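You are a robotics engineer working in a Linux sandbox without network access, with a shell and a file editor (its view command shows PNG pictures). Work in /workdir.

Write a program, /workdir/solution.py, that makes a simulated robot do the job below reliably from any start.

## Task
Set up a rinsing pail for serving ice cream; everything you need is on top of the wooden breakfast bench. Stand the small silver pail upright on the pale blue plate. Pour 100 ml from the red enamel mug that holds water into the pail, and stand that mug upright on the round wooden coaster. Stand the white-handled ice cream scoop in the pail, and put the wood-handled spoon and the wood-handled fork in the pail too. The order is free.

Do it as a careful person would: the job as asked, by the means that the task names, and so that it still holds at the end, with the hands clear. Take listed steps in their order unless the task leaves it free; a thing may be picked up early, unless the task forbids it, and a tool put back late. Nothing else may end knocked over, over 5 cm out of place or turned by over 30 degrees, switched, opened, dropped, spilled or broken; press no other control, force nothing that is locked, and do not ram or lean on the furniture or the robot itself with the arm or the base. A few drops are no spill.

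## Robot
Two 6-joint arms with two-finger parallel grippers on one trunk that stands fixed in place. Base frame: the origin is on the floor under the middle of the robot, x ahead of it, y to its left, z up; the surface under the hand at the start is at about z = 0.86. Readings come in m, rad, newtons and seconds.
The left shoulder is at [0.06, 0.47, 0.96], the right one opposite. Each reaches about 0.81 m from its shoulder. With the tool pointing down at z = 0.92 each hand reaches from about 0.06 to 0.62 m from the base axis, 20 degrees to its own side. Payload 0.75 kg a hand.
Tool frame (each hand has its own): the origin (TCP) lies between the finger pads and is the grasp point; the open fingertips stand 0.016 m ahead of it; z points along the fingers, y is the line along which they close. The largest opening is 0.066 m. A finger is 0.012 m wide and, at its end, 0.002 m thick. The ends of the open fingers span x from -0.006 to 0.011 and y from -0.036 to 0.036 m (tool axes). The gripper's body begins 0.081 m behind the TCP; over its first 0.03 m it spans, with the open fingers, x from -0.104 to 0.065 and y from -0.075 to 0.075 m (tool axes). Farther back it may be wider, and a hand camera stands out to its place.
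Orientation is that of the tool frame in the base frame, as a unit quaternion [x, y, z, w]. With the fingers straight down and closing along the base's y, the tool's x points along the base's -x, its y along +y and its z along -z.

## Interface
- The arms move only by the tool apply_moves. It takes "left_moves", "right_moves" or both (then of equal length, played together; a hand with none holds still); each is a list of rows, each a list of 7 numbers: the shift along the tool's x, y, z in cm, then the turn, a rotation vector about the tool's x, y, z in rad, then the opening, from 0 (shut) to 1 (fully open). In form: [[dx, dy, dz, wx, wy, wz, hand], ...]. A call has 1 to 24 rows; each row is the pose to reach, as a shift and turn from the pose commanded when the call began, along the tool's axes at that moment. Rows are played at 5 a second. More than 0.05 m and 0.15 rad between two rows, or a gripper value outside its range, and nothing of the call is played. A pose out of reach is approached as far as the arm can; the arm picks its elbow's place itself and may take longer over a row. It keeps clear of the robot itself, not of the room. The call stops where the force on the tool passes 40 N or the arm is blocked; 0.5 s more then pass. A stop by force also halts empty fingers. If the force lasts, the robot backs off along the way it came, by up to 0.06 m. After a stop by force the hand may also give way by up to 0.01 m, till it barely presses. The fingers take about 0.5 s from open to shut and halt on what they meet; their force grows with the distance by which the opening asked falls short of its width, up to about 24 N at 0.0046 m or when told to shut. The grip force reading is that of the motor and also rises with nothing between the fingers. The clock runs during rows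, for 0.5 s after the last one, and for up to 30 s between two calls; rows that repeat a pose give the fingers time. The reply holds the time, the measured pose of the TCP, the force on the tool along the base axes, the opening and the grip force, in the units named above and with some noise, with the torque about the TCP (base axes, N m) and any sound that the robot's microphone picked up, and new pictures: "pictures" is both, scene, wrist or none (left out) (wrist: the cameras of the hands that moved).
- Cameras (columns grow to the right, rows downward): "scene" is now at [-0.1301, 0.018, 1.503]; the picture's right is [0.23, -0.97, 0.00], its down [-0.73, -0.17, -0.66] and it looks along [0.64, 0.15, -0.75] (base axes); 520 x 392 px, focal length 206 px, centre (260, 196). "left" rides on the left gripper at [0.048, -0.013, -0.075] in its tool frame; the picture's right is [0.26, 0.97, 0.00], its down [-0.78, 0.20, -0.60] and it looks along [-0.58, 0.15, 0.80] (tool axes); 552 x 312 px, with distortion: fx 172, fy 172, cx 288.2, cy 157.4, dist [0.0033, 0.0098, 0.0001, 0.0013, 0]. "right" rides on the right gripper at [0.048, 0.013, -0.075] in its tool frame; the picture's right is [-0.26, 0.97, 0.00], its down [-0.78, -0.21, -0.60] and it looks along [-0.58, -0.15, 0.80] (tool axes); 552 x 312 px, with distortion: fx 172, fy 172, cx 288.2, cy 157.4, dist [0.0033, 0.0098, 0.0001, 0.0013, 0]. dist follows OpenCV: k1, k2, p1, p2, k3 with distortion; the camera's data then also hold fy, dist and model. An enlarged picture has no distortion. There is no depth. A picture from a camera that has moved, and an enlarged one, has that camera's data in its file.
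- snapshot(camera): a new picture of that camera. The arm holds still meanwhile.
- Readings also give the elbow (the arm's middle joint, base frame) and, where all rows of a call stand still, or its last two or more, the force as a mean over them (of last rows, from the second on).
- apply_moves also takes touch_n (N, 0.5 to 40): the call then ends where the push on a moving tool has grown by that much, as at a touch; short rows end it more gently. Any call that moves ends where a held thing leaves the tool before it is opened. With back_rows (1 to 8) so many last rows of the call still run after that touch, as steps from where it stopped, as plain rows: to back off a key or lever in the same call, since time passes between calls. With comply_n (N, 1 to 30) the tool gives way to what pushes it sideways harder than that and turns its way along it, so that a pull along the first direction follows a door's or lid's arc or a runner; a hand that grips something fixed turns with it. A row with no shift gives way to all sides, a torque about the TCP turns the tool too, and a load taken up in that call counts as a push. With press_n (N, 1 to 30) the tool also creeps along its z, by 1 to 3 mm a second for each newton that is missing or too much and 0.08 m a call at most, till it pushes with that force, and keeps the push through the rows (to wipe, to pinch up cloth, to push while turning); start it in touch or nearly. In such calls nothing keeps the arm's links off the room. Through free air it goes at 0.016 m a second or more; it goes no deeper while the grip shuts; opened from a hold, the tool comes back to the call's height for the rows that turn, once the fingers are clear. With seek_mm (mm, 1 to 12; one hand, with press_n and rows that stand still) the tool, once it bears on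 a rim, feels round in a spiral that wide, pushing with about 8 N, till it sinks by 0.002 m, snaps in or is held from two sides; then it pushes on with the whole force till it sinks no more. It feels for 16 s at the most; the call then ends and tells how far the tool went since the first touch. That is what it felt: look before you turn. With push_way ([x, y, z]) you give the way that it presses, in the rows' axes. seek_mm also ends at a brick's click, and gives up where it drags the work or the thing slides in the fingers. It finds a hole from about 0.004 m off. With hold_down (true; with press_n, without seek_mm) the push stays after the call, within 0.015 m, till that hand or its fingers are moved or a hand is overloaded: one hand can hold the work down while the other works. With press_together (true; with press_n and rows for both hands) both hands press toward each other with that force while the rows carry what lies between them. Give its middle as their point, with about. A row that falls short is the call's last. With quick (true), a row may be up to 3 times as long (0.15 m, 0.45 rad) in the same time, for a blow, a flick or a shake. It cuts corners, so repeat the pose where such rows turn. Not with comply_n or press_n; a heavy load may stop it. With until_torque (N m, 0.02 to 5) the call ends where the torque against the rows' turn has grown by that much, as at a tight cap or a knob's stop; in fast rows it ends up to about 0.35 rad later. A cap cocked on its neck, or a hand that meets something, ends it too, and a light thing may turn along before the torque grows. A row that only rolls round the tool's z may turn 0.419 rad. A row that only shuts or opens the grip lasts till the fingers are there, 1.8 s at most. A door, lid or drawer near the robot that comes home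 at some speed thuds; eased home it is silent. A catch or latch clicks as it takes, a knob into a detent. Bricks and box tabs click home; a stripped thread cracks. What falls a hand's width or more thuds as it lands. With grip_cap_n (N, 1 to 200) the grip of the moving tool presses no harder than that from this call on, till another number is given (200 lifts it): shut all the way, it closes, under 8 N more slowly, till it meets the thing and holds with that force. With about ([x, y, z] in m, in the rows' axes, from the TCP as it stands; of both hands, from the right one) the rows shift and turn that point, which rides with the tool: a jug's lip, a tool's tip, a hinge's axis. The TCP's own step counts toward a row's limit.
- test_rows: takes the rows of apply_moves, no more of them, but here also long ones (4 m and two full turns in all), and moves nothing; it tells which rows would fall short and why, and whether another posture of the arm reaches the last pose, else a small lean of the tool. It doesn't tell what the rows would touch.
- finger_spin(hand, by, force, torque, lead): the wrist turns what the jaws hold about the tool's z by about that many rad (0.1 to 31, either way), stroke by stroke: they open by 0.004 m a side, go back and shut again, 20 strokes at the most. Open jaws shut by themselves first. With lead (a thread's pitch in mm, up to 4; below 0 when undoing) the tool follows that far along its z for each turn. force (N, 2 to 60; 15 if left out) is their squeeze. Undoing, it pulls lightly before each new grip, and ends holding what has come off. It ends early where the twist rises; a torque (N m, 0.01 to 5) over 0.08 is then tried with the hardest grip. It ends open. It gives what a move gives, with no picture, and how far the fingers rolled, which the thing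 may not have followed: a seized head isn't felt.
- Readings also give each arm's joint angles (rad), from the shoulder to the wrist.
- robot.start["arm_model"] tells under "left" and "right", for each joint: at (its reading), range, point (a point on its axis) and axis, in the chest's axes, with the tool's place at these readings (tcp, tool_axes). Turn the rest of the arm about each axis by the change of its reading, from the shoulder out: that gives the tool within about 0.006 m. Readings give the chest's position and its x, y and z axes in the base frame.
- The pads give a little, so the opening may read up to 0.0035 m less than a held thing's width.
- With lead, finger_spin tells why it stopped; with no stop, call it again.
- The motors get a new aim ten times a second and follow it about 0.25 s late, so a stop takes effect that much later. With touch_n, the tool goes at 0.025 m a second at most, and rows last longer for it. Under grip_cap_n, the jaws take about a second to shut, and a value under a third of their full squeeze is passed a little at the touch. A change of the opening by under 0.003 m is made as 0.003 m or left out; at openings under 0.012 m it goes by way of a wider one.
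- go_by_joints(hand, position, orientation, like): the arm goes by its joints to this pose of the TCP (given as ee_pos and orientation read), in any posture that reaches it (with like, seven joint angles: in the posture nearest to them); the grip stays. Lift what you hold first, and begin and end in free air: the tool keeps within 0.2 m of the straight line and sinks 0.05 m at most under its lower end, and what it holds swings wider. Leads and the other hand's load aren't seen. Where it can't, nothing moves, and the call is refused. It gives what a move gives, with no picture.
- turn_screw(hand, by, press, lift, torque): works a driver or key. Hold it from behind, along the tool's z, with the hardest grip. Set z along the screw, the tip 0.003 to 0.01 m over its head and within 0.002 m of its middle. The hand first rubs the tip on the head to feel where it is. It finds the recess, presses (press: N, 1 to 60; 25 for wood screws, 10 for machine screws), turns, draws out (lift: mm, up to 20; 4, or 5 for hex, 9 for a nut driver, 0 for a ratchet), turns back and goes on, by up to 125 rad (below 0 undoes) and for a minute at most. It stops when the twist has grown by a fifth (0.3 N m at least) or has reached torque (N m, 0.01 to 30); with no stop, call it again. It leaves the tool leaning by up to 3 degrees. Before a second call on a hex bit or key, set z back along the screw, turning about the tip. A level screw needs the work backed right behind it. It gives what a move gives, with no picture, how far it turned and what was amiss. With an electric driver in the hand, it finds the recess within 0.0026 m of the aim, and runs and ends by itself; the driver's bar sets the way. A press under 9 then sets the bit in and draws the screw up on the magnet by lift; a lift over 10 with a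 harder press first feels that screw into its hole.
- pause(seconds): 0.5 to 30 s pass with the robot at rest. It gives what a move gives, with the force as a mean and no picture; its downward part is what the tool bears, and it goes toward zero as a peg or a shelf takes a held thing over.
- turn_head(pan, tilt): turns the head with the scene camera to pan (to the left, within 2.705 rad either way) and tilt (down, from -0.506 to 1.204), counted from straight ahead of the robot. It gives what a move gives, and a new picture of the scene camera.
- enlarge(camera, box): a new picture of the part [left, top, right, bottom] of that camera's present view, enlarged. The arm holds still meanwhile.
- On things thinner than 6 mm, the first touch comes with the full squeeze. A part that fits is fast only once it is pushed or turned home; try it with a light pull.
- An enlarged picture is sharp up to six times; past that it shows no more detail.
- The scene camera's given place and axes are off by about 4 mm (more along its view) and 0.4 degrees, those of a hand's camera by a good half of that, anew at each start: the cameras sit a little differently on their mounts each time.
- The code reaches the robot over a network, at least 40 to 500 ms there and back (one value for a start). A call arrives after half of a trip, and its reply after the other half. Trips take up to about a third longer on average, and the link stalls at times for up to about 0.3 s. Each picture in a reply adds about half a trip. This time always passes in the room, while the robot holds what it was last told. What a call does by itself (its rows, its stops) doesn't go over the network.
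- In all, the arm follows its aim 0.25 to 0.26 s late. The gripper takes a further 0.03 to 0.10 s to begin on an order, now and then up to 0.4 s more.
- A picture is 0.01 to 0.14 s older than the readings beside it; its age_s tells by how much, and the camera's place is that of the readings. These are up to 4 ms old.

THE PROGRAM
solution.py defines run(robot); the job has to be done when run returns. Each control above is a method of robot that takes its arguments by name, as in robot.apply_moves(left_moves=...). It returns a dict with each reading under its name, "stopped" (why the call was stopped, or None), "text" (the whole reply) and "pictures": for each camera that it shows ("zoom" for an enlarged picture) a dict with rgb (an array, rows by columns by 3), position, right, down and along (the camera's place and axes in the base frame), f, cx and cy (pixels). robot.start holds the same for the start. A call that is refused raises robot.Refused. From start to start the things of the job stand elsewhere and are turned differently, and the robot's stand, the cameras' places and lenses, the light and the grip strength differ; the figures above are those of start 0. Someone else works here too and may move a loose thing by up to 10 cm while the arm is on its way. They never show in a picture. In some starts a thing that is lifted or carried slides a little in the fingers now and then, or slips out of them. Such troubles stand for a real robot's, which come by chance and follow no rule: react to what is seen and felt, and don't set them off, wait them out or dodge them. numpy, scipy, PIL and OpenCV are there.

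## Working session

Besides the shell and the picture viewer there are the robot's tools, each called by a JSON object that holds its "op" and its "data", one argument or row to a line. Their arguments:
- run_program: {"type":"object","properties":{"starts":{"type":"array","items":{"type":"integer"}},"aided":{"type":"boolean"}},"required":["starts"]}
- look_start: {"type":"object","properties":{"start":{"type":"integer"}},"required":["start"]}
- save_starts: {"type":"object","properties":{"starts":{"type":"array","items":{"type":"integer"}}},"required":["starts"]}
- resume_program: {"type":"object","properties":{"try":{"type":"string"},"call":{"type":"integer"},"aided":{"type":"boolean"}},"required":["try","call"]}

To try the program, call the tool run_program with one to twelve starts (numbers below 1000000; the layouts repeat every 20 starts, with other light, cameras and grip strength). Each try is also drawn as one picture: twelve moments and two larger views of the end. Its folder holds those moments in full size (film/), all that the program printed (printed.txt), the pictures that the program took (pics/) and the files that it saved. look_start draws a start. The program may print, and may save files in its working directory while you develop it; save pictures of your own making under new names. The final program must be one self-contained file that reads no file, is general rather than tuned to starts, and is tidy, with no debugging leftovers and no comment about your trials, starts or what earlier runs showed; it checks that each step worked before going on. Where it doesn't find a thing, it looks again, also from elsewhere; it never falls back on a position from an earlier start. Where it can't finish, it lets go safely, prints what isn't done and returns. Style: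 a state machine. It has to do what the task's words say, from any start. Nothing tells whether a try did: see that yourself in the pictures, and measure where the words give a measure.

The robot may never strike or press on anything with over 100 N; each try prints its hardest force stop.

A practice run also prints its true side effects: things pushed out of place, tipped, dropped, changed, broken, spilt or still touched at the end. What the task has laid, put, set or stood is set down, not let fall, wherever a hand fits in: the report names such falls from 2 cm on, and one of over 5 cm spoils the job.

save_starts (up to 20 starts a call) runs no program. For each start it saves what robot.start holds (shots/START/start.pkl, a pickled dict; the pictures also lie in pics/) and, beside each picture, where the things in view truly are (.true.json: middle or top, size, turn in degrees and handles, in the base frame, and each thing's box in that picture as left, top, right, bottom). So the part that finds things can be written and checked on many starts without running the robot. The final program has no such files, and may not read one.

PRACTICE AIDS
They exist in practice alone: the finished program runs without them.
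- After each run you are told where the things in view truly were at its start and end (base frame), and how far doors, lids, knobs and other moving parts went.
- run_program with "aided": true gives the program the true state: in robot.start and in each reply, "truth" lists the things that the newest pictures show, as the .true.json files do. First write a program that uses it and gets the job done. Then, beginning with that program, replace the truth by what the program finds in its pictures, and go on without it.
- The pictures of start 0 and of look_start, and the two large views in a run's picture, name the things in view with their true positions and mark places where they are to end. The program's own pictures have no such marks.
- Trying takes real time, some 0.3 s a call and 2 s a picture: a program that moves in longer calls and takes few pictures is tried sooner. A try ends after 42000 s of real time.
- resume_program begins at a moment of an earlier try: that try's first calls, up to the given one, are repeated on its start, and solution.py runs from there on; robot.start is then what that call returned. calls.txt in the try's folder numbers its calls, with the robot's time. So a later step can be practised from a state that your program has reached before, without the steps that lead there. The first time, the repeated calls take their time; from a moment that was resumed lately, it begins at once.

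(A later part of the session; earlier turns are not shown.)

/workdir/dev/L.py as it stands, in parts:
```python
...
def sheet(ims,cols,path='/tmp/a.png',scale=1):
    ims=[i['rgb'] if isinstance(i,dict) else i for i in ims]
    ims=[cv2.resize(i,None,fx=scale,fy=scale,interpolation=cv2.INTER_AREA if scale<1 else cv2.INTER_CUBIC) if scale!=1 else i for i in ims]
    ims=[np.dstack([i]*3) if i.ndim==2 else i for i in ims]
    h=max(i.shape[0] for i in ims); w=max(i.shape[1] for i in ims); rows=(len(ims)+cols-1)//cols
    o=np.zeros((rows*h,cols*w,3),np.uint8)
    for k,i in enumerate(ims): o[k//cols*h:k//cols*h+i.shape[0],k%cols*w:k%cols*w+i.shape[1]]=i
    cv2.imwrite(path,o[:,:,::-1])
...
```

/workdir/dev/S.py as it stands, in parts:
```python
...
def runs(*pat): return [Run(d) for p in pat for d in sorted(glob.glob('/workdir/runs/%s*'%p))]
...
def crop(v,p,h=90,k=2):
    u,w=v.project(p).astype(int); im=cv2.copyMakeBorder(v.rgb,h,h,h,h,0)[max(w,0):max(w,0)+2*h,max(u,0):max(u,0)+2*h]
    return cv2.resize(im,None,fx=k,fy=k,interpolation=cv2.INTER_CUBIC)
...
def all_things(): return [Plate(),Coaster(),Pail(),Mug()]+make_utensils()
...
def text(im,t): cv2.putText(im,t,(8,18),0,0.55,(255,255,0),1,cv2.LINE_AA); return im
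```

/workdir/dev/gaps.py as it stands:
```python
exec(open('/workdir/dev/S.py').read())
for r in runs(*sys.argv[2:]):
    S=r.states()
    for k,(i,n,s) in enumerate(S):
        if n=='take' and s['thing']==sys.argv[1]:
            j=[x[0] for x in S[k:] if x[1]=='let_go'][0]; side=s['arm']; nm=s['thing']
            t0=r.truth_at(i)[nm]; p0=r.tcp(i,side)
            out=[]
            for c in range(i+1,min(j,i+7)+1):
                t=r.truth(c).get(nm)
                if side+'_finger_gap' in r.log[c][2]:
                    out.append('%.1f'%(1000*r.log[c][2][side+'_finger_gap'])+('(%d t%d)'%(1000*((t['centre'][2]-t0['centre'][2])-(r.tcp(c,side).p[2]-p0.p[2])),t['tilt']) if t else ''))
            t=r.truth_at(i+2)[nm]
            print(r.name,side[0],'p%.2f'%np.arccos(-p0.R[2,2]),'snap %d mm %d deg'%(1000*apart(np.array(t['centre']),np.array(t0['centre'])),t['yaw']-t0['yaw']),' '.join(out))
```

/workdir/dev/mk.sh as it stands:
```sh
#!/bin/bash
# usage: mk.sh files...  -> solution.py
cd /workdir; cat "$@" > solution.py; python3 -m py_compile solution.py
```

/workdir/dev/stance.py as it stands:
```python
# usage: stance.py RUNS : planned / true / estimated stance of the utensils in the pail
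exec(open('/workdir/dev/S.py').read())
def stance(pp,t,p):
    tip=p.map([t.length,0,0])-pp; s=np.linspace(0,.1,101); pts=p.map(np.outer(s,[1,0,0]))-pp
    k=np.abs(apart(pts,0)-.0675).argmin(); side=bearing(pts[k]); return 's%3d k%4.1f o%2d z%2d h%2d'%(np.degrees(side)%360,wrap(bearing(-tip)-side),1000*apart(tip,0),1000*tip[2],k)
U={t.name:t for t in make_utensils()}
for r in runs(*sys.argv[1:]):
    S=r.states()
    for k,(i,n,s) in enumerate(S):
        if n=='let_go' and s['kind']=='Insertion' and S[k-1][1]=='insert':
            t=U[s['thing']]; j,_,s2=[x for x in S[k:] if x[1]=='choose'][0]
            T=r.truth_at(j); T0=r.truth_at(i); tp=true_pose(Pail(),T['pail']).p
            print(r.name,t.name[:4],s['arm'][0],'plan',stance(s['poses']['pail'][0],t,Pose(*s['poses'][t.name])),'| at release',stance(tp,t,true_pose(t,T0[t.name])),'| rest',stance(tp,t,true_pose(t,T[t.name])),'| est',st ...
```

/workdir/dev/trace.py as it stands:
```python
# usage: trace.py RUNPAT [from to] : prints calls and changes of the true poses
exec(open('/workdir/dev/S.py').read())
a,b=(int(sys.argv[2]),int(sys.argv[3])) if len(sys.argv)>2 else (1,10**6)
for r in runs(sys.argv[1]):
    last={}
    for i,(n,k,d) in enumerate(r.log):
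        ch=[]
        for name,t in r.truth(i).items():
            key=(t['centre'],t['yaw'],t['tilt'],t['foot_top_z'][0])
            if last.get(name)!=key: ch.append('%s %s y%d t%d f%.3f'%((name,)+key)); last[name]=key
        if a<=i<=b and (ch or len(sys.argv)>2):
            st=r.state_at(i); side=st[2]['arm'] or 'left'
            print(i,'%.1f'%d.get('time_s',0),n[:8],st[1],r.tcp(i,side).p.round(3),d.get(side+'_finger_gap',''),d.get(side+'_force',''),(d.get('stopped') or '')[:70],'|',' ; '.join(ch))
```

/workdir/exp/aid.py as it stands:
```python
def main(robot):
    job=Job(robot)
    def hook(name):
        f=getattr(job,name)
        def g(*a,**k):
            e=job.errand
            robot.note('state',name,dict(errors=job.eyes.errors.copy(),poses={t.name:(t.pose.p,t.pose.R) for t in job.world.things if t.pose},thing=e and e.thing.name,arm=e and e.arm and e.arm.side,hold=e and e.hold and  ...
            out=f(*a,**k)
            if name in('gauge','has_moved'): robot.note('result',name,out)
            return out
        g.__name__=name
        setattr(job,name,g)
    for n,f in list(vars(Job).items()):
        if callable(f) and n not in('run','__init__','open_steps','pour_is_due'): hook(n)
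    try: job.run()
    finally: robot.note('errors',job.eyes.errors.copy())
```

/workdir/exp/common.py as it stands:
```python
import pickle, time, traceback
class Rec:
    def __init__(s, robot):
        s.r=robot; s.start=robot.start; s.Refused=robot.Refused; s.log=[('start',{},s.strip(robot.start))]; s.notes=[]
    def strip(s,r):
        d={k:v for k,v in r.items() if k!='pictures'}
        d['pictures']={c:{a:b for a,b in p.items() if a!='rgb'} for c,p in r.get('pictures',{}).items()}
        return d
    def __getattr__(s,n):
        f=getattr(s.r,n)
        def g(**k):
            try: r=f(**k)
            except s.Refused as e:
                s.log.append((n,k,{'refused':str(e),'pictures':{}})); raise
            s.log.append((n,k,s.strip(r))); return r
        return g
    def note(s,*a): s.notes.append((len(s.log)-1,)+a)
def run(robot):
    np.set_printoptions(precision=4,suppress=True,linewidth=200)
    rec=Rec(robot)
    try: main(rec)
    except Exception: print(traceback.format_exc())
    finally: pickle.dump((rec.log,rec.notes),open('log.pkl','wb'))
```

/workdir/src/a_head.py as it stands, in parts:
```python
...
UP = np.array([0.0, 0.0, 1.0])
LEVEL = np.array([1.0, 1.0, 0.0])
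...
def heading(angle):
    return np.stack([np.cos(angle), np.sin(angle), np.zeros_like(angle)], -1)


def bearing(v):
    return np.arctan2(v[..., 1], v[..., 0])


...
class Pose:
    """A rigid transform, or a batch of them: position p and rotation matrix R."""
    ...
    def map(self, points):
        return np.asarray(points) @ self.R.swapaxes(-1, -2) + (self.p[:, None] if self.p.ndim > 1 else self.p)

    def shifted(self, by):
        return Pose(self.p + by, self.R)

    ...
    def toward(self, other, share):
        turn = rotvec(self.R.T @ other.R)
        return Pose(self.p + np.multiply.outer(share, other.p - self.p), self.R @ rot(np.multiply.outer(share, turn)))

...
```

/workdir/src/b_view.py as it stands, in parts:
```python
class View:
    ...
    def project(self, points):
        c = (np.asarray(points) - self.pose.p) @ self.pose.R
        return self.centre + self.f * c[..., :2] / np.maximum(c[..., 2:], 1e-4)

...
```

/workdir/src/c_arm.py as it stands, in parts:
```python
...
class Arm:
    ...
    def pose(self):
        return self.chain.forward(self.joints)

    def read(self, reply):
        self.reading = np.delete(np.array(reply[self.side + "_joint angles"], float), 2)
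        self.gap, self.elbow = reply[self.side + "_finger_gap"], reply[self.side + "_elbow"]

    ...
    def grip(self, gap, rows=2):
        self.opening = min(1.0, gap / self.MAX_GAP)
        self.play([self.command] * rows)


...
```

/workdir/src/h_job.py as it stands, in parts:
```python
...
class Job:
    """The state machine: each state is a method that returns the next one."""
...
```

```bash
cd /workdir && cat > exp/drop.py <<'E'
# practice: let things go on the way, to try the recovery
_bear=Job.bear; _init=Job.__init__
def init(s,robot):
    _init(s,robot); s.steps=[x for x in s.steps if x[0].name!='mug']; s.poured=True; s.dropped=collections.Counter()
    s.rng=np.random.default_rng(int(1e6*abs(robot.start['left_ee_pos'][0]+robot.start['pictures']['scene']['f'])))
def bear(s,target):
    e=s.errand; t=e.thing; arm=e.arm
    if s.dropped[t]<1 and type(e) is not Relay:
        s.dropped[t]+=1
        if t.hollow:
            _bear(s,Pose(arm.pose.p*LEVEL+target.p*UP,arm.pose.R).toward(target,s.rng.uniform(.25,.55)))
        else:
            tip=(target@e.hold).map(t.ends[1]); side=bearing(arm.pose.p-e.goal.top)+s.rng.uniform(-.4,.4)
            try: _bear(s,target.shifted((e.goal.top+s.rng.uniform(.085,.11)*heading(side)-tip)*LEVEL-.07*UP))
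            except Setback: pass
        arm.least_gap,keep=-1,arm.least_gap
        arm.grip(t.opening); arm.least_gap=keep; arm.grip(0,3)
    _bear(s,target)
Job.__init__=init; Job.bear=bear
E
dev/mk.sh src/*.py exp/drop.py exp/common.py exp/aid.py; export OMP_NUM_THREADS=1 OPENBLAS_NUM_THREADS=1; (python3 dev/pl1.py 0 10  > /tmp/p0.txt &  python3 dev/pl1.py 10 20  > /tmp/p1.txt; wait); cat /tmp/p0.txt /tmp/p1.txt | cut -d'|' -f1,4-
```

```text
0 l 1.5 p0.52 q1.14 1.79 | sco l 2.5 s59 k0.9 r45 c40 h19 e51 u0 | for r 3.1 s284 k0.9 r-90 c16 h35 e57 u0 | spo r 4.1 s240 k0.9 r180 c8 h31 e56 u10 29s
1 l 1.5 p0.52 q1.14 1.79 | sco l 2.2 s59 k0.9 r45 c40 h20 e51 u0 | for r 3.2 s300 k0.9 r-135 c21 h29 e68 u0 | spo r 3.7 s240 k0.9 r180 c9 h38 e56 u10 36s
2 l 1.5 p0.28 q1.16 1.82 | sco l 2.3 s59 k0.9 r45 c40 h19 e51 u0 | for r 3.4 s299 k0.9 r-90 c16 h37 e55 u10 | spo r 4.4 s255 k0.9 r180 c8 h23 e56 u10 27s
3 r 1.6 p0.76 q1.63 1.11 | sco l 2.5 s59 k0.9 r89 c40 h14 e51 u0 | for r 3.0 s299 k0.9 r-45 c17 h22 e57 u0 | spo r 3.8 s255 k0.9 r180 c13 h31 e54 u20 29s
4 l 1.5 p0.14 q1.19 1.81 | sco l 2.3 s44 k0.9 r0 c40 h22 e51 u0 | for r 3.1 s269 k0.9 r180 c21 h40 e57 u0 | spo r 3.8 s225 k0.9 r135 c13 h30 e54 u20 32s
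5 l 1.5 p0.52 q1.14 1.79 | sco l 2.4 s59 k0.9 r89 c40 h14 e51 u0 | for r 3.1 s300 k0.9 r-135 c21 h31 e68 u0 | spo r 3.8 s255 k0.9 r180 c13 h32 e54 u20 21s
6 l 1.5 p0.28 q1.10 1.83 | sco l 2.2 s59 k0.9 r45 c40 h20 e51 u0 | for r 3.1 s284 k0.9 r-90 c21 h37 e55 u10 | spo r 3.8 s240 k0.9 r135 c13 h30 e54 u20 23s
7 l 1.5 p0.28 q1.10 1.83 | sco l 2.5 s59 k0.9 r89 c40 h14 e51 u0 | for r 3.1 s284 k0.9 r-90 c21 h37 e55 u10 | spo r 4.1 s240 k0.9 r135 c13 h20 e54 u20 21s
8 l 1.5 p0.52 q1.11 1.73 | sco l 2.6 s59 k0.9 r89 c40 h14 e51 u0 | for (5.3) R4.4 r 3.3 s284 k0.9 r-90 c16 h35 e57 u0 | spo (5.2) R4.9 l 3.7 s255 k0.9 r0 c13 h32 e54 u20 57s
9 l 1.5 p0.14 q1.19 1.81 | sco l 2.0 s59 k0.9 r45 c40 h20 e51 u0 | for r 3.1 s300 k0.9 r-135 c21 h29 e68 u0 | spo l 3.3 s255 k0.9 r0 c13 h40 e54 u20 28s
10 l 1.5 p0.28 q1.10 1.83 | sco l 2.3 s59 k0.9 r45 c40 h20 e51 u0 | for r 2.9 s299 k0.9 r-135 c14 h39 e57 u0 | spo r 3.8 s255 k0.9 r180 c13 h34 e54 u20 23s
11 r 1.9 p0.76 q1.62 1.01 | sco l 2.4 s59 k0.9 r89 c40 h14 e51 u0 | for r 3.2 s300 k0.9 r-135 c21 h29 e68 u0 | spo (4.6) R4.8 r 4.6 s315 k0.9 r-45 c9 h40 e66 u20 37s
12 r 1.9 p0.76 q1.62 1.01 | sco l 2.3 s59 k0.9 r45 c40 h19 e51 u0 | for r 2.9 s284 k0.9 r-135 c17 h39 e57 u0 | spo (5.1) R5.1 r 5.1 s315 k0.9 r-45 c9 h15 e66 u20 38s
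13 l 1.5 p0.28 q1.10 1.83 | sco l 2.4 s59 k0.9 r45 c40 h19 e51 u0 | for r 3.1 s284 k0.9 r-90 c21 h37 e55 u10 | spo r 4.5 s255 k0.9 r180 c14 h16 e66 u20 30s
14 r 1.5 p0.52 q1.77 1.10 | sco l 3.9 s14 k0.0 r0 c40 h16 e42 u20 | for r 4.1 s180 k-0.9 r45 c12 h30 e57 u0 | spo r 4.4 s195 k0.9 r89 c12 h16 e54 u20 29s
15 l 1.5 p0.28 q1.10 1.83 | sco l 2.5 s59 k0.9 r89 c40 h14 e51 u0 | for r 3.1 s284 k0.9 r-90 c21 h37 e55 u10 | spo (4.6) R5.0 r 4.6 s255 k0.9 r180 c14 h16 e66 u20 31s
16 l 1.5 p0.52 q1.14 1.79 | sco l 2.3 s59 k0.9 r45 c40 h19 e51 u0 | for r 2.9 s284 k0.9 r-135 c17 h39 e57 u0 | spo r 4.5 s255 k0.9 r180 c14 h23 e66 u20 23s
17 l 1.5 p0.28 q1.16 1.82 | sco l 2.3 s59 k0.9 r45 c40 h19 e51 u0 | for r 2.9 s284 k0.9 r-135 c17 h39 e57 u0 | spo r 4.0 s240 k0.9 r180 c8 h31 e56 u10 25s
18 l 1.6 p0.52 q1.16 1.99 | sco l 2.3 s59 k0.9 r45 c40 h20 e51 u0 | for r 3.2 s300 k0.9 r-135 c21 h29 e68 u0 | spo r 4.0 s254 k0.9 r180 c9 h24 e67 u10 27s
19 r 1.6 p0.76 q1.63 1.11 | sco l 2.5 s59 k0.9 r89 c40 h14 e51 u0 | for r 3.0 s299 k0.9 r-45 c17 h22 e57 u0 | spo l 4.5 s255 k0.9 r0 c13 h17 e54 u20 27s
```

{"op": "run_program", "data": {
  "starts": [20,21,23,30],
  "aided": true
}}

```text
start 20: the program ran to its end; ended at 861 s after 397 calls; force stops 0; side effects: none; picture: runs/026_start20/film.png
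truly, at the start (base frame, m): ice pail middle [0.43, -0.03, 0.91], turned 90.0 degrees; dessert plate middle [0.39, 0.15, 0.866], turned 90.0 degrees; enamel camping mug middle [0.422, 0.351, 0.897], turned 81.0 degrees; birch coaster middle [0.424, 0.48, 0.864], turned 97.0 degrees; ice cream scoop middle [0.29, 0.451, 0.873], turned -113.0 degrees; wood-handled spoon middle [0.294, -0.073, 0.864], turned 62.0 degrees; wood-handled fork middle [0.33, -0.209, 0.864], turned 77.0 degrees; enamel water jug middle [0.573, -0.43, 0.945], turned -150.0 degrees; halved orange middle [0.558, 0.205, 0.892], turned 170.0 degrees; halved orange middle [0.558, 0.295, 0.892], turned -150.0 degrees; batter jug middle [0.583, -0.668, 0.92], turned -110.0 degrees; stoneware mug middle [0.561, 0.025, 0.905], turned -120.0 degrees; walnut middle [0.538, 0.432, 0.881], turned 130.0 degrees; small cutting board middle [0.6, 0.25, 0.867], turned 90.0 degrees; ground coffee jar middle [0.57, -0.23, 0.903], turned -90.0 degrees; walnut middle [0.568, 0.416, 0.881], turned -20.0 degrees
truly, at the end (base frame, m): ice pail middle [0.395, 0.155, 0.923], turned 125.0 degrees; dessert plate middle [0.391, 0.149, 0.866], turned 90.0 degrees; enamel camping mug middle [0.424, 0.353, 0.897], turned 81.0 degrees; birch coaster middle [0.424, 0.48, 0.864], turned 97.0 degrees; ice cream scoop middle [0.421, 0.177, 0.956], turned -100.0 degrees; wood-handled spoon middle [0.383, 0.134, 0.94], turned -131.0 degrees; wood-handled fork middle [0.408, 0.136, 0.942], turned -142.0 degrees
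truly, parts that move: breakfast bench third top drawer slides from 0 (shut) to 710 (open) mm: 0 at the start, 0 to 0 on the way, 0 at the end; coffee mill crank turns from 0 (shut) to 360 (open) degrees: 0 at the start, 0 to 0 on the way, 0 at the end; waffle iron lid turns from 0 (shut) to 100 (open) degrees: -0 at the start, -0 to -0 on the way, -0 at the end; coffee brewer switch turns from 0 (shut) to 50 (open) degrees: -0 at the start, -0 to -0 on the way, -0 at the end
Setback in carry: the left hand is losing its hold
Setback in carry: the left hand is losing its hold
Setback in carry: the right hand is losing its hold
Setback in carry: the right hand is losing its hold
Not done: the spoon is not in the pail; the spoon cannot be seen.

start 21: the program ran to its end; ended at 749 s after 380 calls; force stops 0; side effects: none; picture: runs/026_start21/film.png
truly, at the start (base frame, m): ice pail middle [0.43, -0.03, 0.91], turned 90.0 degrees; dessert plate middle [0.39, 0.15, 0.866], turned 90.0 degrees; enamel camping mug middle [0.432, 0.324, 0.897], turned 81.0 degrees; birch coaster middle [0.406, 0.467, 0.864], turned 92.0 degrees; ice cream scoop middle [0.277, 0.41, 0.873], turned 85.0 degrees; wood-handled spoon middle [0.305, -0.223, 0.864], turned -106.0 degrees; wood-handled fork middle [0.336, -0.095, 0.864], turned 90.0 degrees; enamel water jug middle [0.573, -0.43, 0.945], turned -150.0 degrees; halved orange middle [0.558, 0.205, 0.892], turned 170.0 degrees; halved orange middle [0.558, 0.295, 0.892], turned -150.0 degrees; batter jug middle [0.583, -0.668, 0.92], turned -110.0 degrees; stoneware mug middle [0.561, 0.025, 0.905], turned -120.0 degrees; small cutting board middle [0.6, 0.25, 0.867], turned 90.0 degrees; ground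 coffee jar middle [0.57, -0.23, 0.903], turned -90.0 degrees
truly, at the end (base frame, m): ice pail middle [0.392, 0.149, 0.923], turned 128.0 degrees; dessert plate middle [0.39, 0.15, 0.866], turned 90.0 degrees; enamel camping mug middle [0.433, 0.325, 0.897], turned 81.0 degrees; birch coaster middle [0.406, 0.467, 0.864], turned 92.0 degrees; ice cream scoop middle [0.415, 0.169, 0.95], turned -104.0 degrees; wood-handled spoon middle [0.474, -0.056, 0.871], turned -167.0 degrees; wood-handled fork middle [0.476, -0.034, 0.864], turned 34.0 degrees
truly, parts that move: breakfast bench third top drawer slides from 0 (shut) to 710 (open) mm: 0 at the start, 0 to 0 on the way, 0 at the end; coffee brewer switch turns from 0 (shut) to 50 (open) degrees: -0 at the start, -0 to -0 on the way, -0 at the end; waffle iron lid turns from 0 (shut) to 100 (open) degrees: -0 at the start, -0 to -0 on the way, -0 at the end; coffee mill crank turns from 0 (shut) to 360 (open) degrees: 0 at the start, 0 to 0 on the way, 0 at the end
Setback in carry: the left hand is losing its hold
Setback in approach: the scoop has been moved
Setback in carry: the left hand is losing its hold
Setback in carry: the right hand is losing its hold
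Setback in carry: the right hand is losing its hold
Setback in approach: the spoon has been moved
Setback in approach: the spoon has been moved
Setback in approach: the spoon has been moved
Not done: the fork is not in the pail; the spoon is not in the pail; the fork cannot be seen; the spoon cannot be seen.

start 23: the program ran to its end; ended at 628 s after 351 calls; force stops 0; side effects: none; picture: runs/026_start23/film.png
truly, at the start (base frame, m): ice pail middle [0.43, -0.08, 0.91], turned 90.0 degrees; dessert plate middle [0.39, 0.1, 0.866], turned 90.0 degrees; enamel camping mug middle [0.43, 0.298, 0.897], turned 90.0 degrees; birch coaster middle [0.434, 0.498, 0.864], turned -70.0 degrees; ice cream scoop middle [0.298, 0.314, 0.873], turned 108.0 degrees; wood-handled spoon middle [0.301, -0.308, 0.864], turned 154.0 degrees; wood-handled fork middle [0.336, -0.145, 0.864], turned 90.0 degrees; enamel water jug middle [0.573, -0.48, 0.945], turned -150.0 degrees; halved orange middle [0.558, 0.155, 0.892], turned 170.0 degrees; ground coffee jar middle [0.57, -0.28, 0.903], turned -90.0 degrees; halved orange middle [0.558, 0.245, 0.892], turned -150.0 degrees; stoneware mug middle [0.561, -0.025, 0.905], turned -120.0 degrees; batter jug middle [0.583, -0.718, 0.92], turned -110.0 degrees
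truly, at the end (base frame, m): ice pail middle [0.393, 0.099, 0.923], turned 136.0 degrees; dessert plate middle [0.39, 0.1, 0.866], turned 90.0 degrees; enamel camping mug middle [0.434, 0.298, 0.897], turned 90.0 degrees; birch coaster middle [0.434, 0.498, 0.864], turned -70.0 degrees; ice cream scoop middle [0.42, 0.126, 0.952], turned -88.0 degrees; wood-handled spoon middle [0.402, 0.08, 0.934], turned 65.0 degrees; wood-handled fork middle [0.485, -0.04, 0.864], turned -113.0 degrees
truly, parts that move: waffle iron switch turns from 0 (shut) to 50 (open) degrees: -0 at the start, -0 to -0 on the way, -0 at the end; breakfast bench third top drawer slides from 0 (shut) to 710 (open) mm: 0 at the start, 0 to 0 on the way, 0 at the end; coffee mill crank turns from 0 (shut) to 360 (open) degrees: 0 at the start, 0 to 0 on the way, 0 at the end
Setback in carry: the right hand is losing its hold
Setback in approach: the pail has been moved
Setback in carry: the left hand is losing its hold
Setback in carry: stopped in row 6 (left hand): the held thing left the tool; the commanded pose is now the measured one
Setback in take: stopped in row 5 (left hand): the held thing left the tool; the commanded pose is now the measured one
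Setback in carry: the right hand is losing its hold
Setback in carry: the right hand is losing its hold
Not done: the fork is not in the pail.

start 30: the program ran to its end; ended at 793 s after 402 calls; force stops 0; side effects: none; picture: runs/026_start30/film.png
truly, at the start (base frame, m): ice pail middle [0.38, -0.03, 0.91], turned 90.0 degrees; dessert plate middle [0.34, 0.15, 0.866], turned 90.0 degrees; enamel camping mug middle [0.373, 0.321, 0.897], turned -94.0 degrees; birch coaster middle [0.39, 0.503, 0.864], turned -84.0 degrees; ice cream scoop middle [0.286, 0.413, 0.873], turned 87.0 degrees; wood-handled spoon middle [0.243, -0.103, 0.864], turned 58.0 degrees; wood-handled fork middle [0.295, -0.185, 0.864], turned -101.0 degrees; enamel water jug middle [0.523, -0.43, 0.945], turned -150.0 degrees; halved orange middle [0.508, 0.295, 0.892], turned -150.0 degrees; halved orange middle [0.508, 0.205, 0.892], turned 170.0 degrees; walnut middle [0.488, 0.432, 0.881], turned 130.0 degrees; walnut middle [0.518, 0.416, 0.881], turned -20.0 degrees; batter jug middle [0.533, -0.668, 0.92], turned -110.0 degrees; walnut middle [0.516, 0.451, 0.881], turned 80.0 degrees; small cutting board middle [0.55, 0.25, 0.867], turned 90.0 degrees; walnut middle [0.549, 0.433, 0.881], turned -170.0 degrees
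truly, at the end (base frame, m): ice pail middle [0.349, 0.149, 0.923], turned 55.0 degrees; dessert plate middle [0.338, 0.144, 0.866], turned 87.0 degrees; enamel camping mug middle [0.373, 0.321, 0.897], turned -94.0 degrees; birch coaster middle [0.39, 0.503, 0.864], turned -84.0 degrees; ice cream scoop middle [0.375, 0.171, 0.95], turned -103.0 degrees; wood-handled spoon middle [0.335, 0.131, 0.938], turned 40.0 degrees; wood-handled fork middle [0.353, 0.127, 0.942], turned -166.0 degrees
truly, parts that move: coffee brewer switch turns from 0 (shut) to 50 (open) degrees: -0 at the start, -0 to -0 on the way, -0 at the end; breakfast bench second top drawer slides from 0 (shut) to 710 (open) mm: 0 at the start, 0 to 0 on the way, 0 at the end; waffle iron switch turns from 0 (shut) to 50 (open) degrees: -0 at the start, -0 to -0 on the way, -0 at the end; breakfast bench third top drawer slides from 0 (shut) to 710 (open) mm: 0 at the start, 0 to 0 on the way, 0 at the end; coffee mill crank turns from 0 (shut) to 360 (open) degrees: 0 at the start, 0 to 0 on the way, 0 at the end
Setback in carry: the left hand is losing its hold
Setback in carry: the left hand is losing its hold
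Setback in carry: the right hand is losing its hold
Setback in approach: the spoon has been moved
Setback in carry: the right hand is losing its hold
The rinsing pail is set up.
```

```bash
cd /workdir; cat > dev/svs.py <<'E'
# all surveys of a run round the plate, with the job's estimates
exec(open('/workdir/dev/S.py').read())
ims=[]; TH={t.name:t for t in all_things()}
for r in runs(*sys.argv[1:]):
    prev=None
    for k,I in enumerate(r.surveys()):
        st=r.state_at(I[0])
        if k==0 or st[0]==prev: continue
        prev=st[0]; nx=[s for s in r.states() if s[0]>=I[-1] and s[1] in('choose','search')][0]
        v=r.sv(k); c=np.array(r.T['plate']['centre'])+(0.0,-.06,.02)
        for n,p in nx[2]['poses'].items():
            t=TH[n]; p=Pose(*p)
            if isinstance(t,Utensil) and n not in nx[2]['missing']:
                for e,col in zip(t.ends[:2],((0,255,0),(255,0,0))): cv2.circle(v.rgb,v.project(p.map(e)).astype(int).tolist(),2,col,-1)
        ims.append(text(np.ascontiguousarray(crop(v,c,205,1)[70:-70]),'%s %d %s %s'%(r.name[9:],k,st[2]['thing'],nx[2]['missing'])))
sheet(ims,4)
E
python3 dev/svs.py 026_start20 026_start21
```

```text
(no output)
```

View /tmp/a.png

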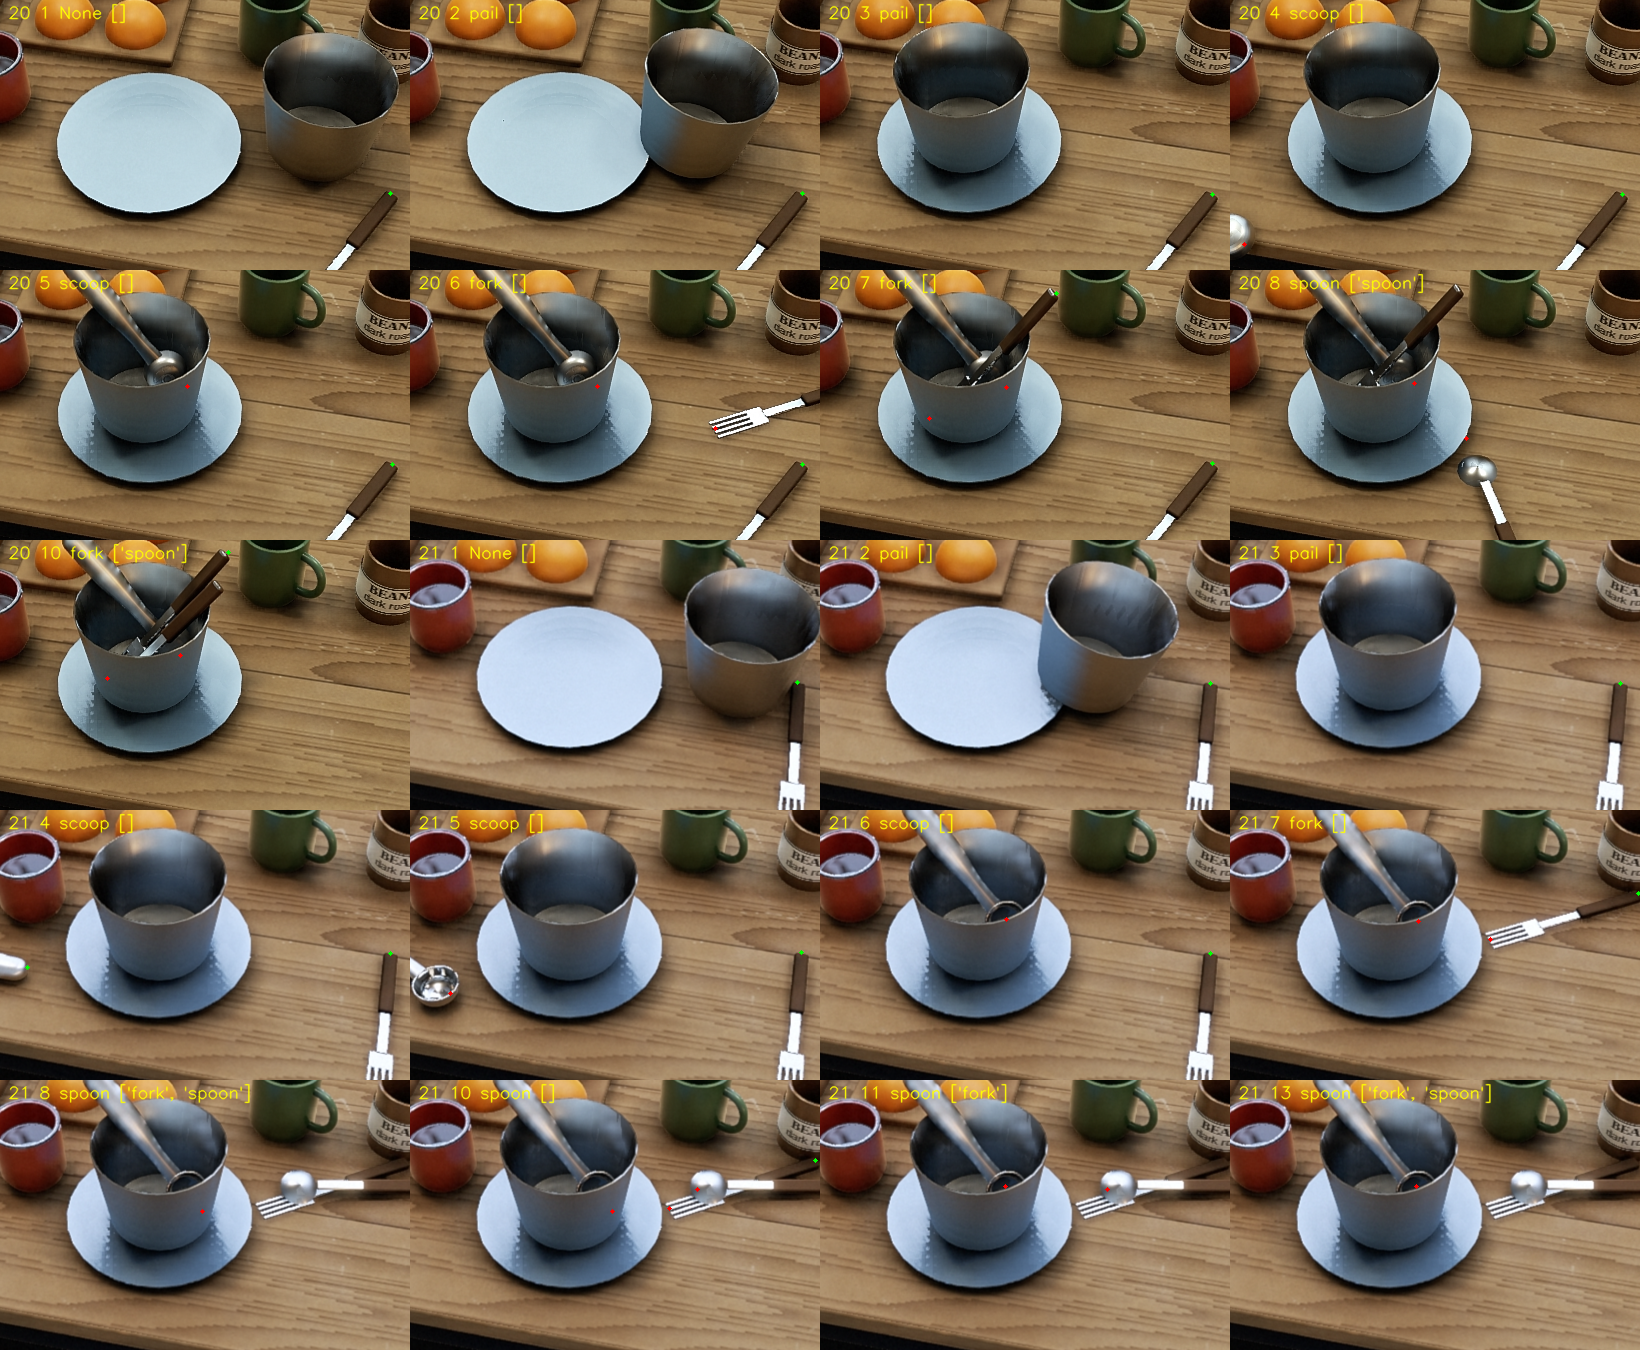

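```bash
cd /workdir && python3 dev/svs.py 026_start23 026_start30; python3 dev/gaps.py pail 026
```

```text
026_start20 l p0.51 snap 5 mm -4 deg 12.0(-1 t0) 6.8(0 t2) 6.8(0 t1) 6.8(1 t1) 6.8(0 t1) 6.8(1 t2) 35.7(-37 t7)
026_start20 l p0.29 snap 8 mm 8 deg 12.0(3 t7) 3.0(11 t2) 3.0(12 t2) 2.9(10 t3) 2.7(10 t5) 2.7(10 t4)
026_start21 l p0.52 snap 3 mm -1 deg 12.0(0 t0) 5.9(1 t1) 5.9(2 t1) 5.9(2 t1) 5.9(1 t1) 5.9(1 t1) 35.9(-29 t9)
026_start21 l p0.29 snap 5 mm 7 deg 12.1(3 t9) 2.6(12 t3) 2.6(12 t3) 2.6(11 t3) 2.6(11 t2) 2.6(11 t3)
026_start23 r p0.76 snap 5 mm 5 deg 12.0(0 t0) 7.0(1 t1) 6.3(-8 t10) 6.3(-8 t10) 6.3(-7 t10) 6.3(-8 t10) 36.3(-36 t12)
026_start23 l p0.52 snap 2 mm 1 deg 12.0(0 t0) 2.5(0 t0) 2.5(0 t0) 2.5(0 t1) 2.5(2 t0) 2.5(1 t0)
026_start30 l p0.28 snap 7 mm -7 deg 12.0(0 t0) 2.3(1 t1) 2.3(1 t1) 2.3(0 t1) 2.3(1 t1) 2.3(1 t1) 36.3(-35 t11)
026_start30 l p0.29 snap 6 mm 5 deg 12.2(1 t7) 2.3(6 t2) 2.3(7 t2) 2.3(7 t2) 2.3(7 t2) 2.3(8 t2)
```

View /tmp/a.png

```text
The path /tmp/a.png does not exist. Please provide a valid path.
```

```bash
cd /workdir && python3 dev/svs.py 026_start23 026_start30
```

```text
(no output)
```

View /tmp/a.png

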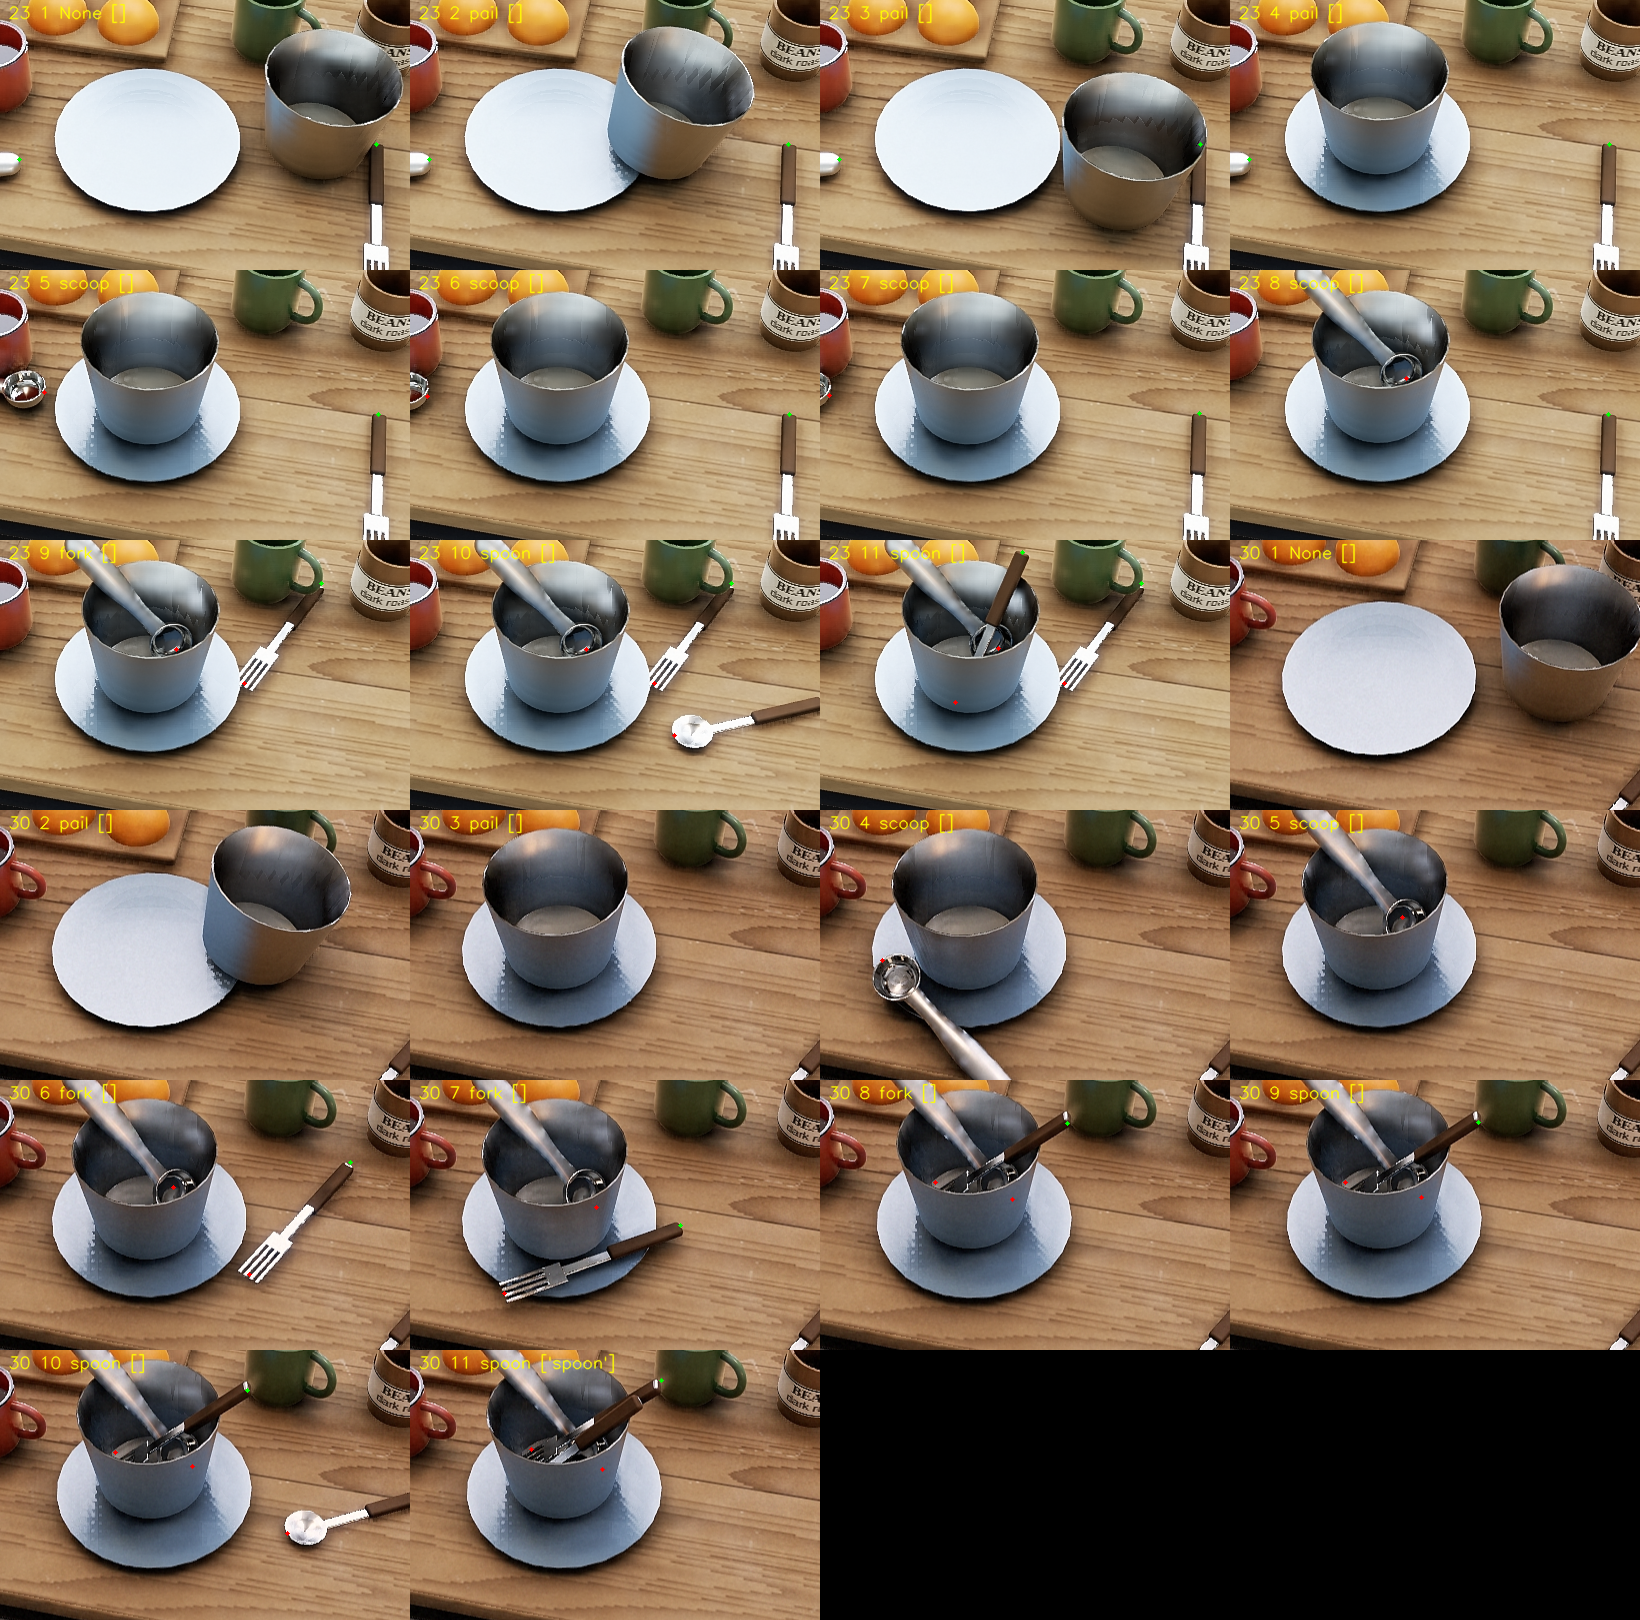

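```bash
cd /workdir && cat > /tmp/t.py <<'E'
exec(open('/workdir/dev/S.py').read())
for r in runs('026'):
    print(r.name,' '.join('%d:%s%s:%s%.1f'%(s[0],s[2]['thing'][:3],'R'*(s[2]['kind']=='Relay'),s[2]['arm'][0],s[2]['cost']) for s in r.states('approach')))
E
python3 /tmp/t.py; python3 dev/stance.py 026_start30 | cut -d'|' -f1,4; python3 dev/trace.py 026_start30 | grep -E "fork \[" | cut -c1-210
```

```text
026_start20 47:pai:l1.5 76:pai:l1.5 116:sco:l2.0 143:sco:l2.1 171:for:r2.8 210:for:r3.9 247:spo:r3.1 322:for:l5.8
026_start21 47:pai:l1.5 75:pai:l1.5 116:sco:l2.2 131:sco:l2.9 162:sco:l2.5 190:for:r2.7 227:spo:r2.3 275:spo:r4.6 290:spo:r4.8 317:spo:r4.9
026_start23 47:pai:r1.6 75:pai:l1.5 92:pai:l1.6 129:sco:l2.6 160:sco:l2.4 187:sco:l2.1 211:sco:l2.1 240:for:r2.2 278:spo:r2.4 314:spo:r2.4
026_start30 47:pai:l1.5 75:pai:l1.5 117:sco:l4.3 146:sco:l2.6 176:for:r2.2 211:for:l3.4 251:for:r4.1 291:spo:r2.7 318:spo:r2.7 353:spo:r2.8
026_start30 scoo l plan s 60 k 0.9 o35 z12 h40 | est s 56 k 1.9 o50 z-8 h45
026_start30 fork l plan s299 k 0.9 o41 z22 h16 | est s221 k 2.2 o108 z 4 h100
026_start30 fork r plan s269 k 0.9 o41 z12 h 8 | est s280 k-0.6 o51 z-2 h34
026_start30 spoo r plan s255 k 0.9 o35 z12 h28 | est s267 k 1.6 o44 z 9 h43
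195 349.9 apply_mo take [ 0.219 -0.171  0.878] 0.0139 [-3.2, -4.3, 13.3]  | fork [0.295, -0.185, 0.865] y-100 t0 f0.860
196 351.6 apply_mo take [ 0.219 -0.17   0.903] 0.0139 [-0.1, -3.2, -10.3]  | fork [0.295, -0.185, 0.889] y-101 t0 f0.884
197 353.4 apply_mo take [ 0.219 -0.17   0.933] 0.0139 [1.2, -3.1, -9.9]  | fork [0.295, -0.185, 0.919] y-101 t0 f0.914
198 360.9 apply_mo travel [ 0.183 -0.108  1.085] 0.0139 [-6.9, -10.3, -7.2]  | fork [0.21, -0.116, 1.01] y-141 t63 f0.923
199 364.7 apply_mo travel [ 0.382 -0.015  1.08 ] 0.0139 [-15.9, -9.1, -0.5]  | fork [0.347, 0.026, 1.017] y-171 t112 f0.931
200 366.4 apply_mo travel [ 0.382 -0.015  1.08 ] 0.0378 [-0.6, 0.6, 0.6]  | scoop [0.362, 0.172, 0.95] y-102 t53 f0.865 ; fork [0.369, -0.005, 0.864] y-117 t180 f0.860
232 424.4 apply_mo take [ 0.423 -0.028  0.875] 0.0139 [-7.1, 9.8, 7.1]  | fork [0.37, -0.004, 0.865] y-116 t180 f0.860
233 426.2 apply_mo take [ 0.424 -0.027  0.897] 0.0139 [-1.1, 1.9, -9.9]  | fork [0.37, -0.003, 0.888] y-116 t179 f0.882
234 427.9 apply_mo take [ 0.424 -0.025  0.923] 0.0139 [-1.7, 2.1, -9.3]  | fork [0.371, -0.001, 0.914] y-116 t179 f0.908
235 435.9 apply_mo travel [0.379 0.109 1.27 ] 0.0139 [9.3, -15.1, 11.8]  | fork [0.333, 0.114, 1.231] y-106 t146 f1.175
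236 439.6 apply_mo travel [0.375 0.079 1.143] 0.0139 [1.6, -3.3, 5.8]  | fork [0.356, 0.099, 1.093] y-91 t114 f1.007
237 0.0 enlarge has_moved [0.375 0.079 1.143]    | fork [0.356, 0.099, 1.092] y-91 t114 f1.007
238 445.4 apply_mo travel [0.278 0.055 1.142] 0.0139 [0.0, 8.9, -1.1]  | fork [0.259, 0.075, 1.091] y-92 t114 f1.006
240 450.1 apply_mo insert [0.252 0.077 1.017] 0.0139 [1.7, -4.7, 6.0]  | fork [0.233, 0.098, 0.967] y-91 t114 f0.882
241 451.6 apply_mo let_go [0.252 0.077 1.017] 0.0229 [-0.2, 1.2, -1.0]  | scoop [0.362, 0.172, 0.95] y-102 t52 f0.865 ; fork [0.287, 0.102, 0.877] y35 t0 f0.873
266 504.3 apply_mo confirm [0.331 0.048 0.89 ] 0.0376 [-1.7, -6.0, 10.8]  | fork [0.287, 0.102, 0.877] y36 t0 f0.873
270 508.2 apply_mo take [0.33  0.048 0.891] 0.0231 [-6.7, -8.4, 6.8]  | pail [0.336, 0.148, 0.923] y54 t0 f0.873 ; plate [0.338, 0.146, 0.866] y89 t0 f0.860 ; scoop [0.363, 0.169, 0.95] y-105 t52 f0.865 ; fork 
271 509.7 apply_mo take [0.33  0.048 0.891] 0.0139 [0.1, -1.1, 6.7]  | pail [0.336, 0.146, 0.923] y52 t0 f0.873 ; plate [0.338, 0.144, 0.866] y87 t0 f0.860 ; scoop [0.364, 0.167, 0.95] y-106 t52 f0.865 ; fork [
272 511.4 apply_mo take [0.33  0.048 0.914] 0.0139 [3.4, 4.8, -6.8]  | fork [0.286, 0.103, 0.902] y37 t1 f0.896
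273 513.1 apply_mo take [0.33  0.046 0.942] 0.0139 [-3.8, -3.4, -9.3]  | fork [0.285, 0.101, 0.929] y37 t1 f0.922
274 522.3 apply_mo travel [ 0.262 -0.02   1.308] 0.0139 [-0.1, 0.4, -1.1]  | pail [0.349, 0.149, 0.923] y55 t0 f0.873 ; scoop [0.375, 0.171, 0.95] y-103 t51 f0.865 ; fork [0.28, 0.047, 1.305] y-26 t68 f1.290
275 527.2 apply_mo travel [0.349 0.052 1.134] 0.0139 [1.5, 0.7, 4.1]  | fork [0.331, 0.097, 1.083] y-161 t122 f1.000
276 528.5 apply_mo travel [0.348 0.051 1.137] 0.0139 [-0.7, 0.0, -6.9]  | fork [0.33, 0.097, 1.086] y-161 t122 f1.003
278 535.0 apply_mo travel [0.362 0.05  1.134] 0.0139 [-19.0, -16.5, -6.6]  | fork [0.344, 0.095, 1.082] y-161 t122 f0.998
279 536.3 apply_mo travel [0.36  0.052 1.137] 0.0139 [-1.4, -3.4, -8.6]  | fork [0.342, 0.097, 1.086] y-161 t122 f1.003
281 541.0 apply_mo insert [0.352 0.082 1.01 ] 0.0139 [3.2, 0.8, 4.8]  | fork [0.334, 0.127, 0.957] y-161 t122 f0.874
282 542.8 apply_mo let_go [0.352 0.082 1.01 ] 0.0229 [-5.2, -3.9, -0.3]  | fork [0.348, 0.125, 0.942] y-166 t136 f0.873
283 544.5 apply_mo let_go [0.352 0.082 1.009] 0.0378 [-5.1, -3.9, 0.7]  | fork [0.347, 0.125, 0.942] y-166 t136 f0.873
342 671.3 apply_mo travel [ 0.314 -0.028  1.075] 0.0378 [-0.1, -0.6, -1.2]  | spoon [0.353, -0.07, 0.865] y30 t0 f0.860 ; fork [0.348, 0.125, 0.942] y-166 t136 f0.873
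379 750.5 apply_mo insert [0.324 0.078 0.998] 0.0139 [-0.2, -22.3, 4.2]  | spoon [0.329, 0.126, 0.947] y93 t89 f0.871 ; fork [0.351, 0.126, 0.942] y-165 t136 f0.873
380 751.6 apply_mo let_go [0.324 0.078 0.997] 0.0229 [-1.4, -14.7, 2.4]  | spoon [0.335, 0.131, 0.938] y40 t54 f0.867 ; fork [0.353, 0.127, 0.942] y-166 t136 f0.873
```

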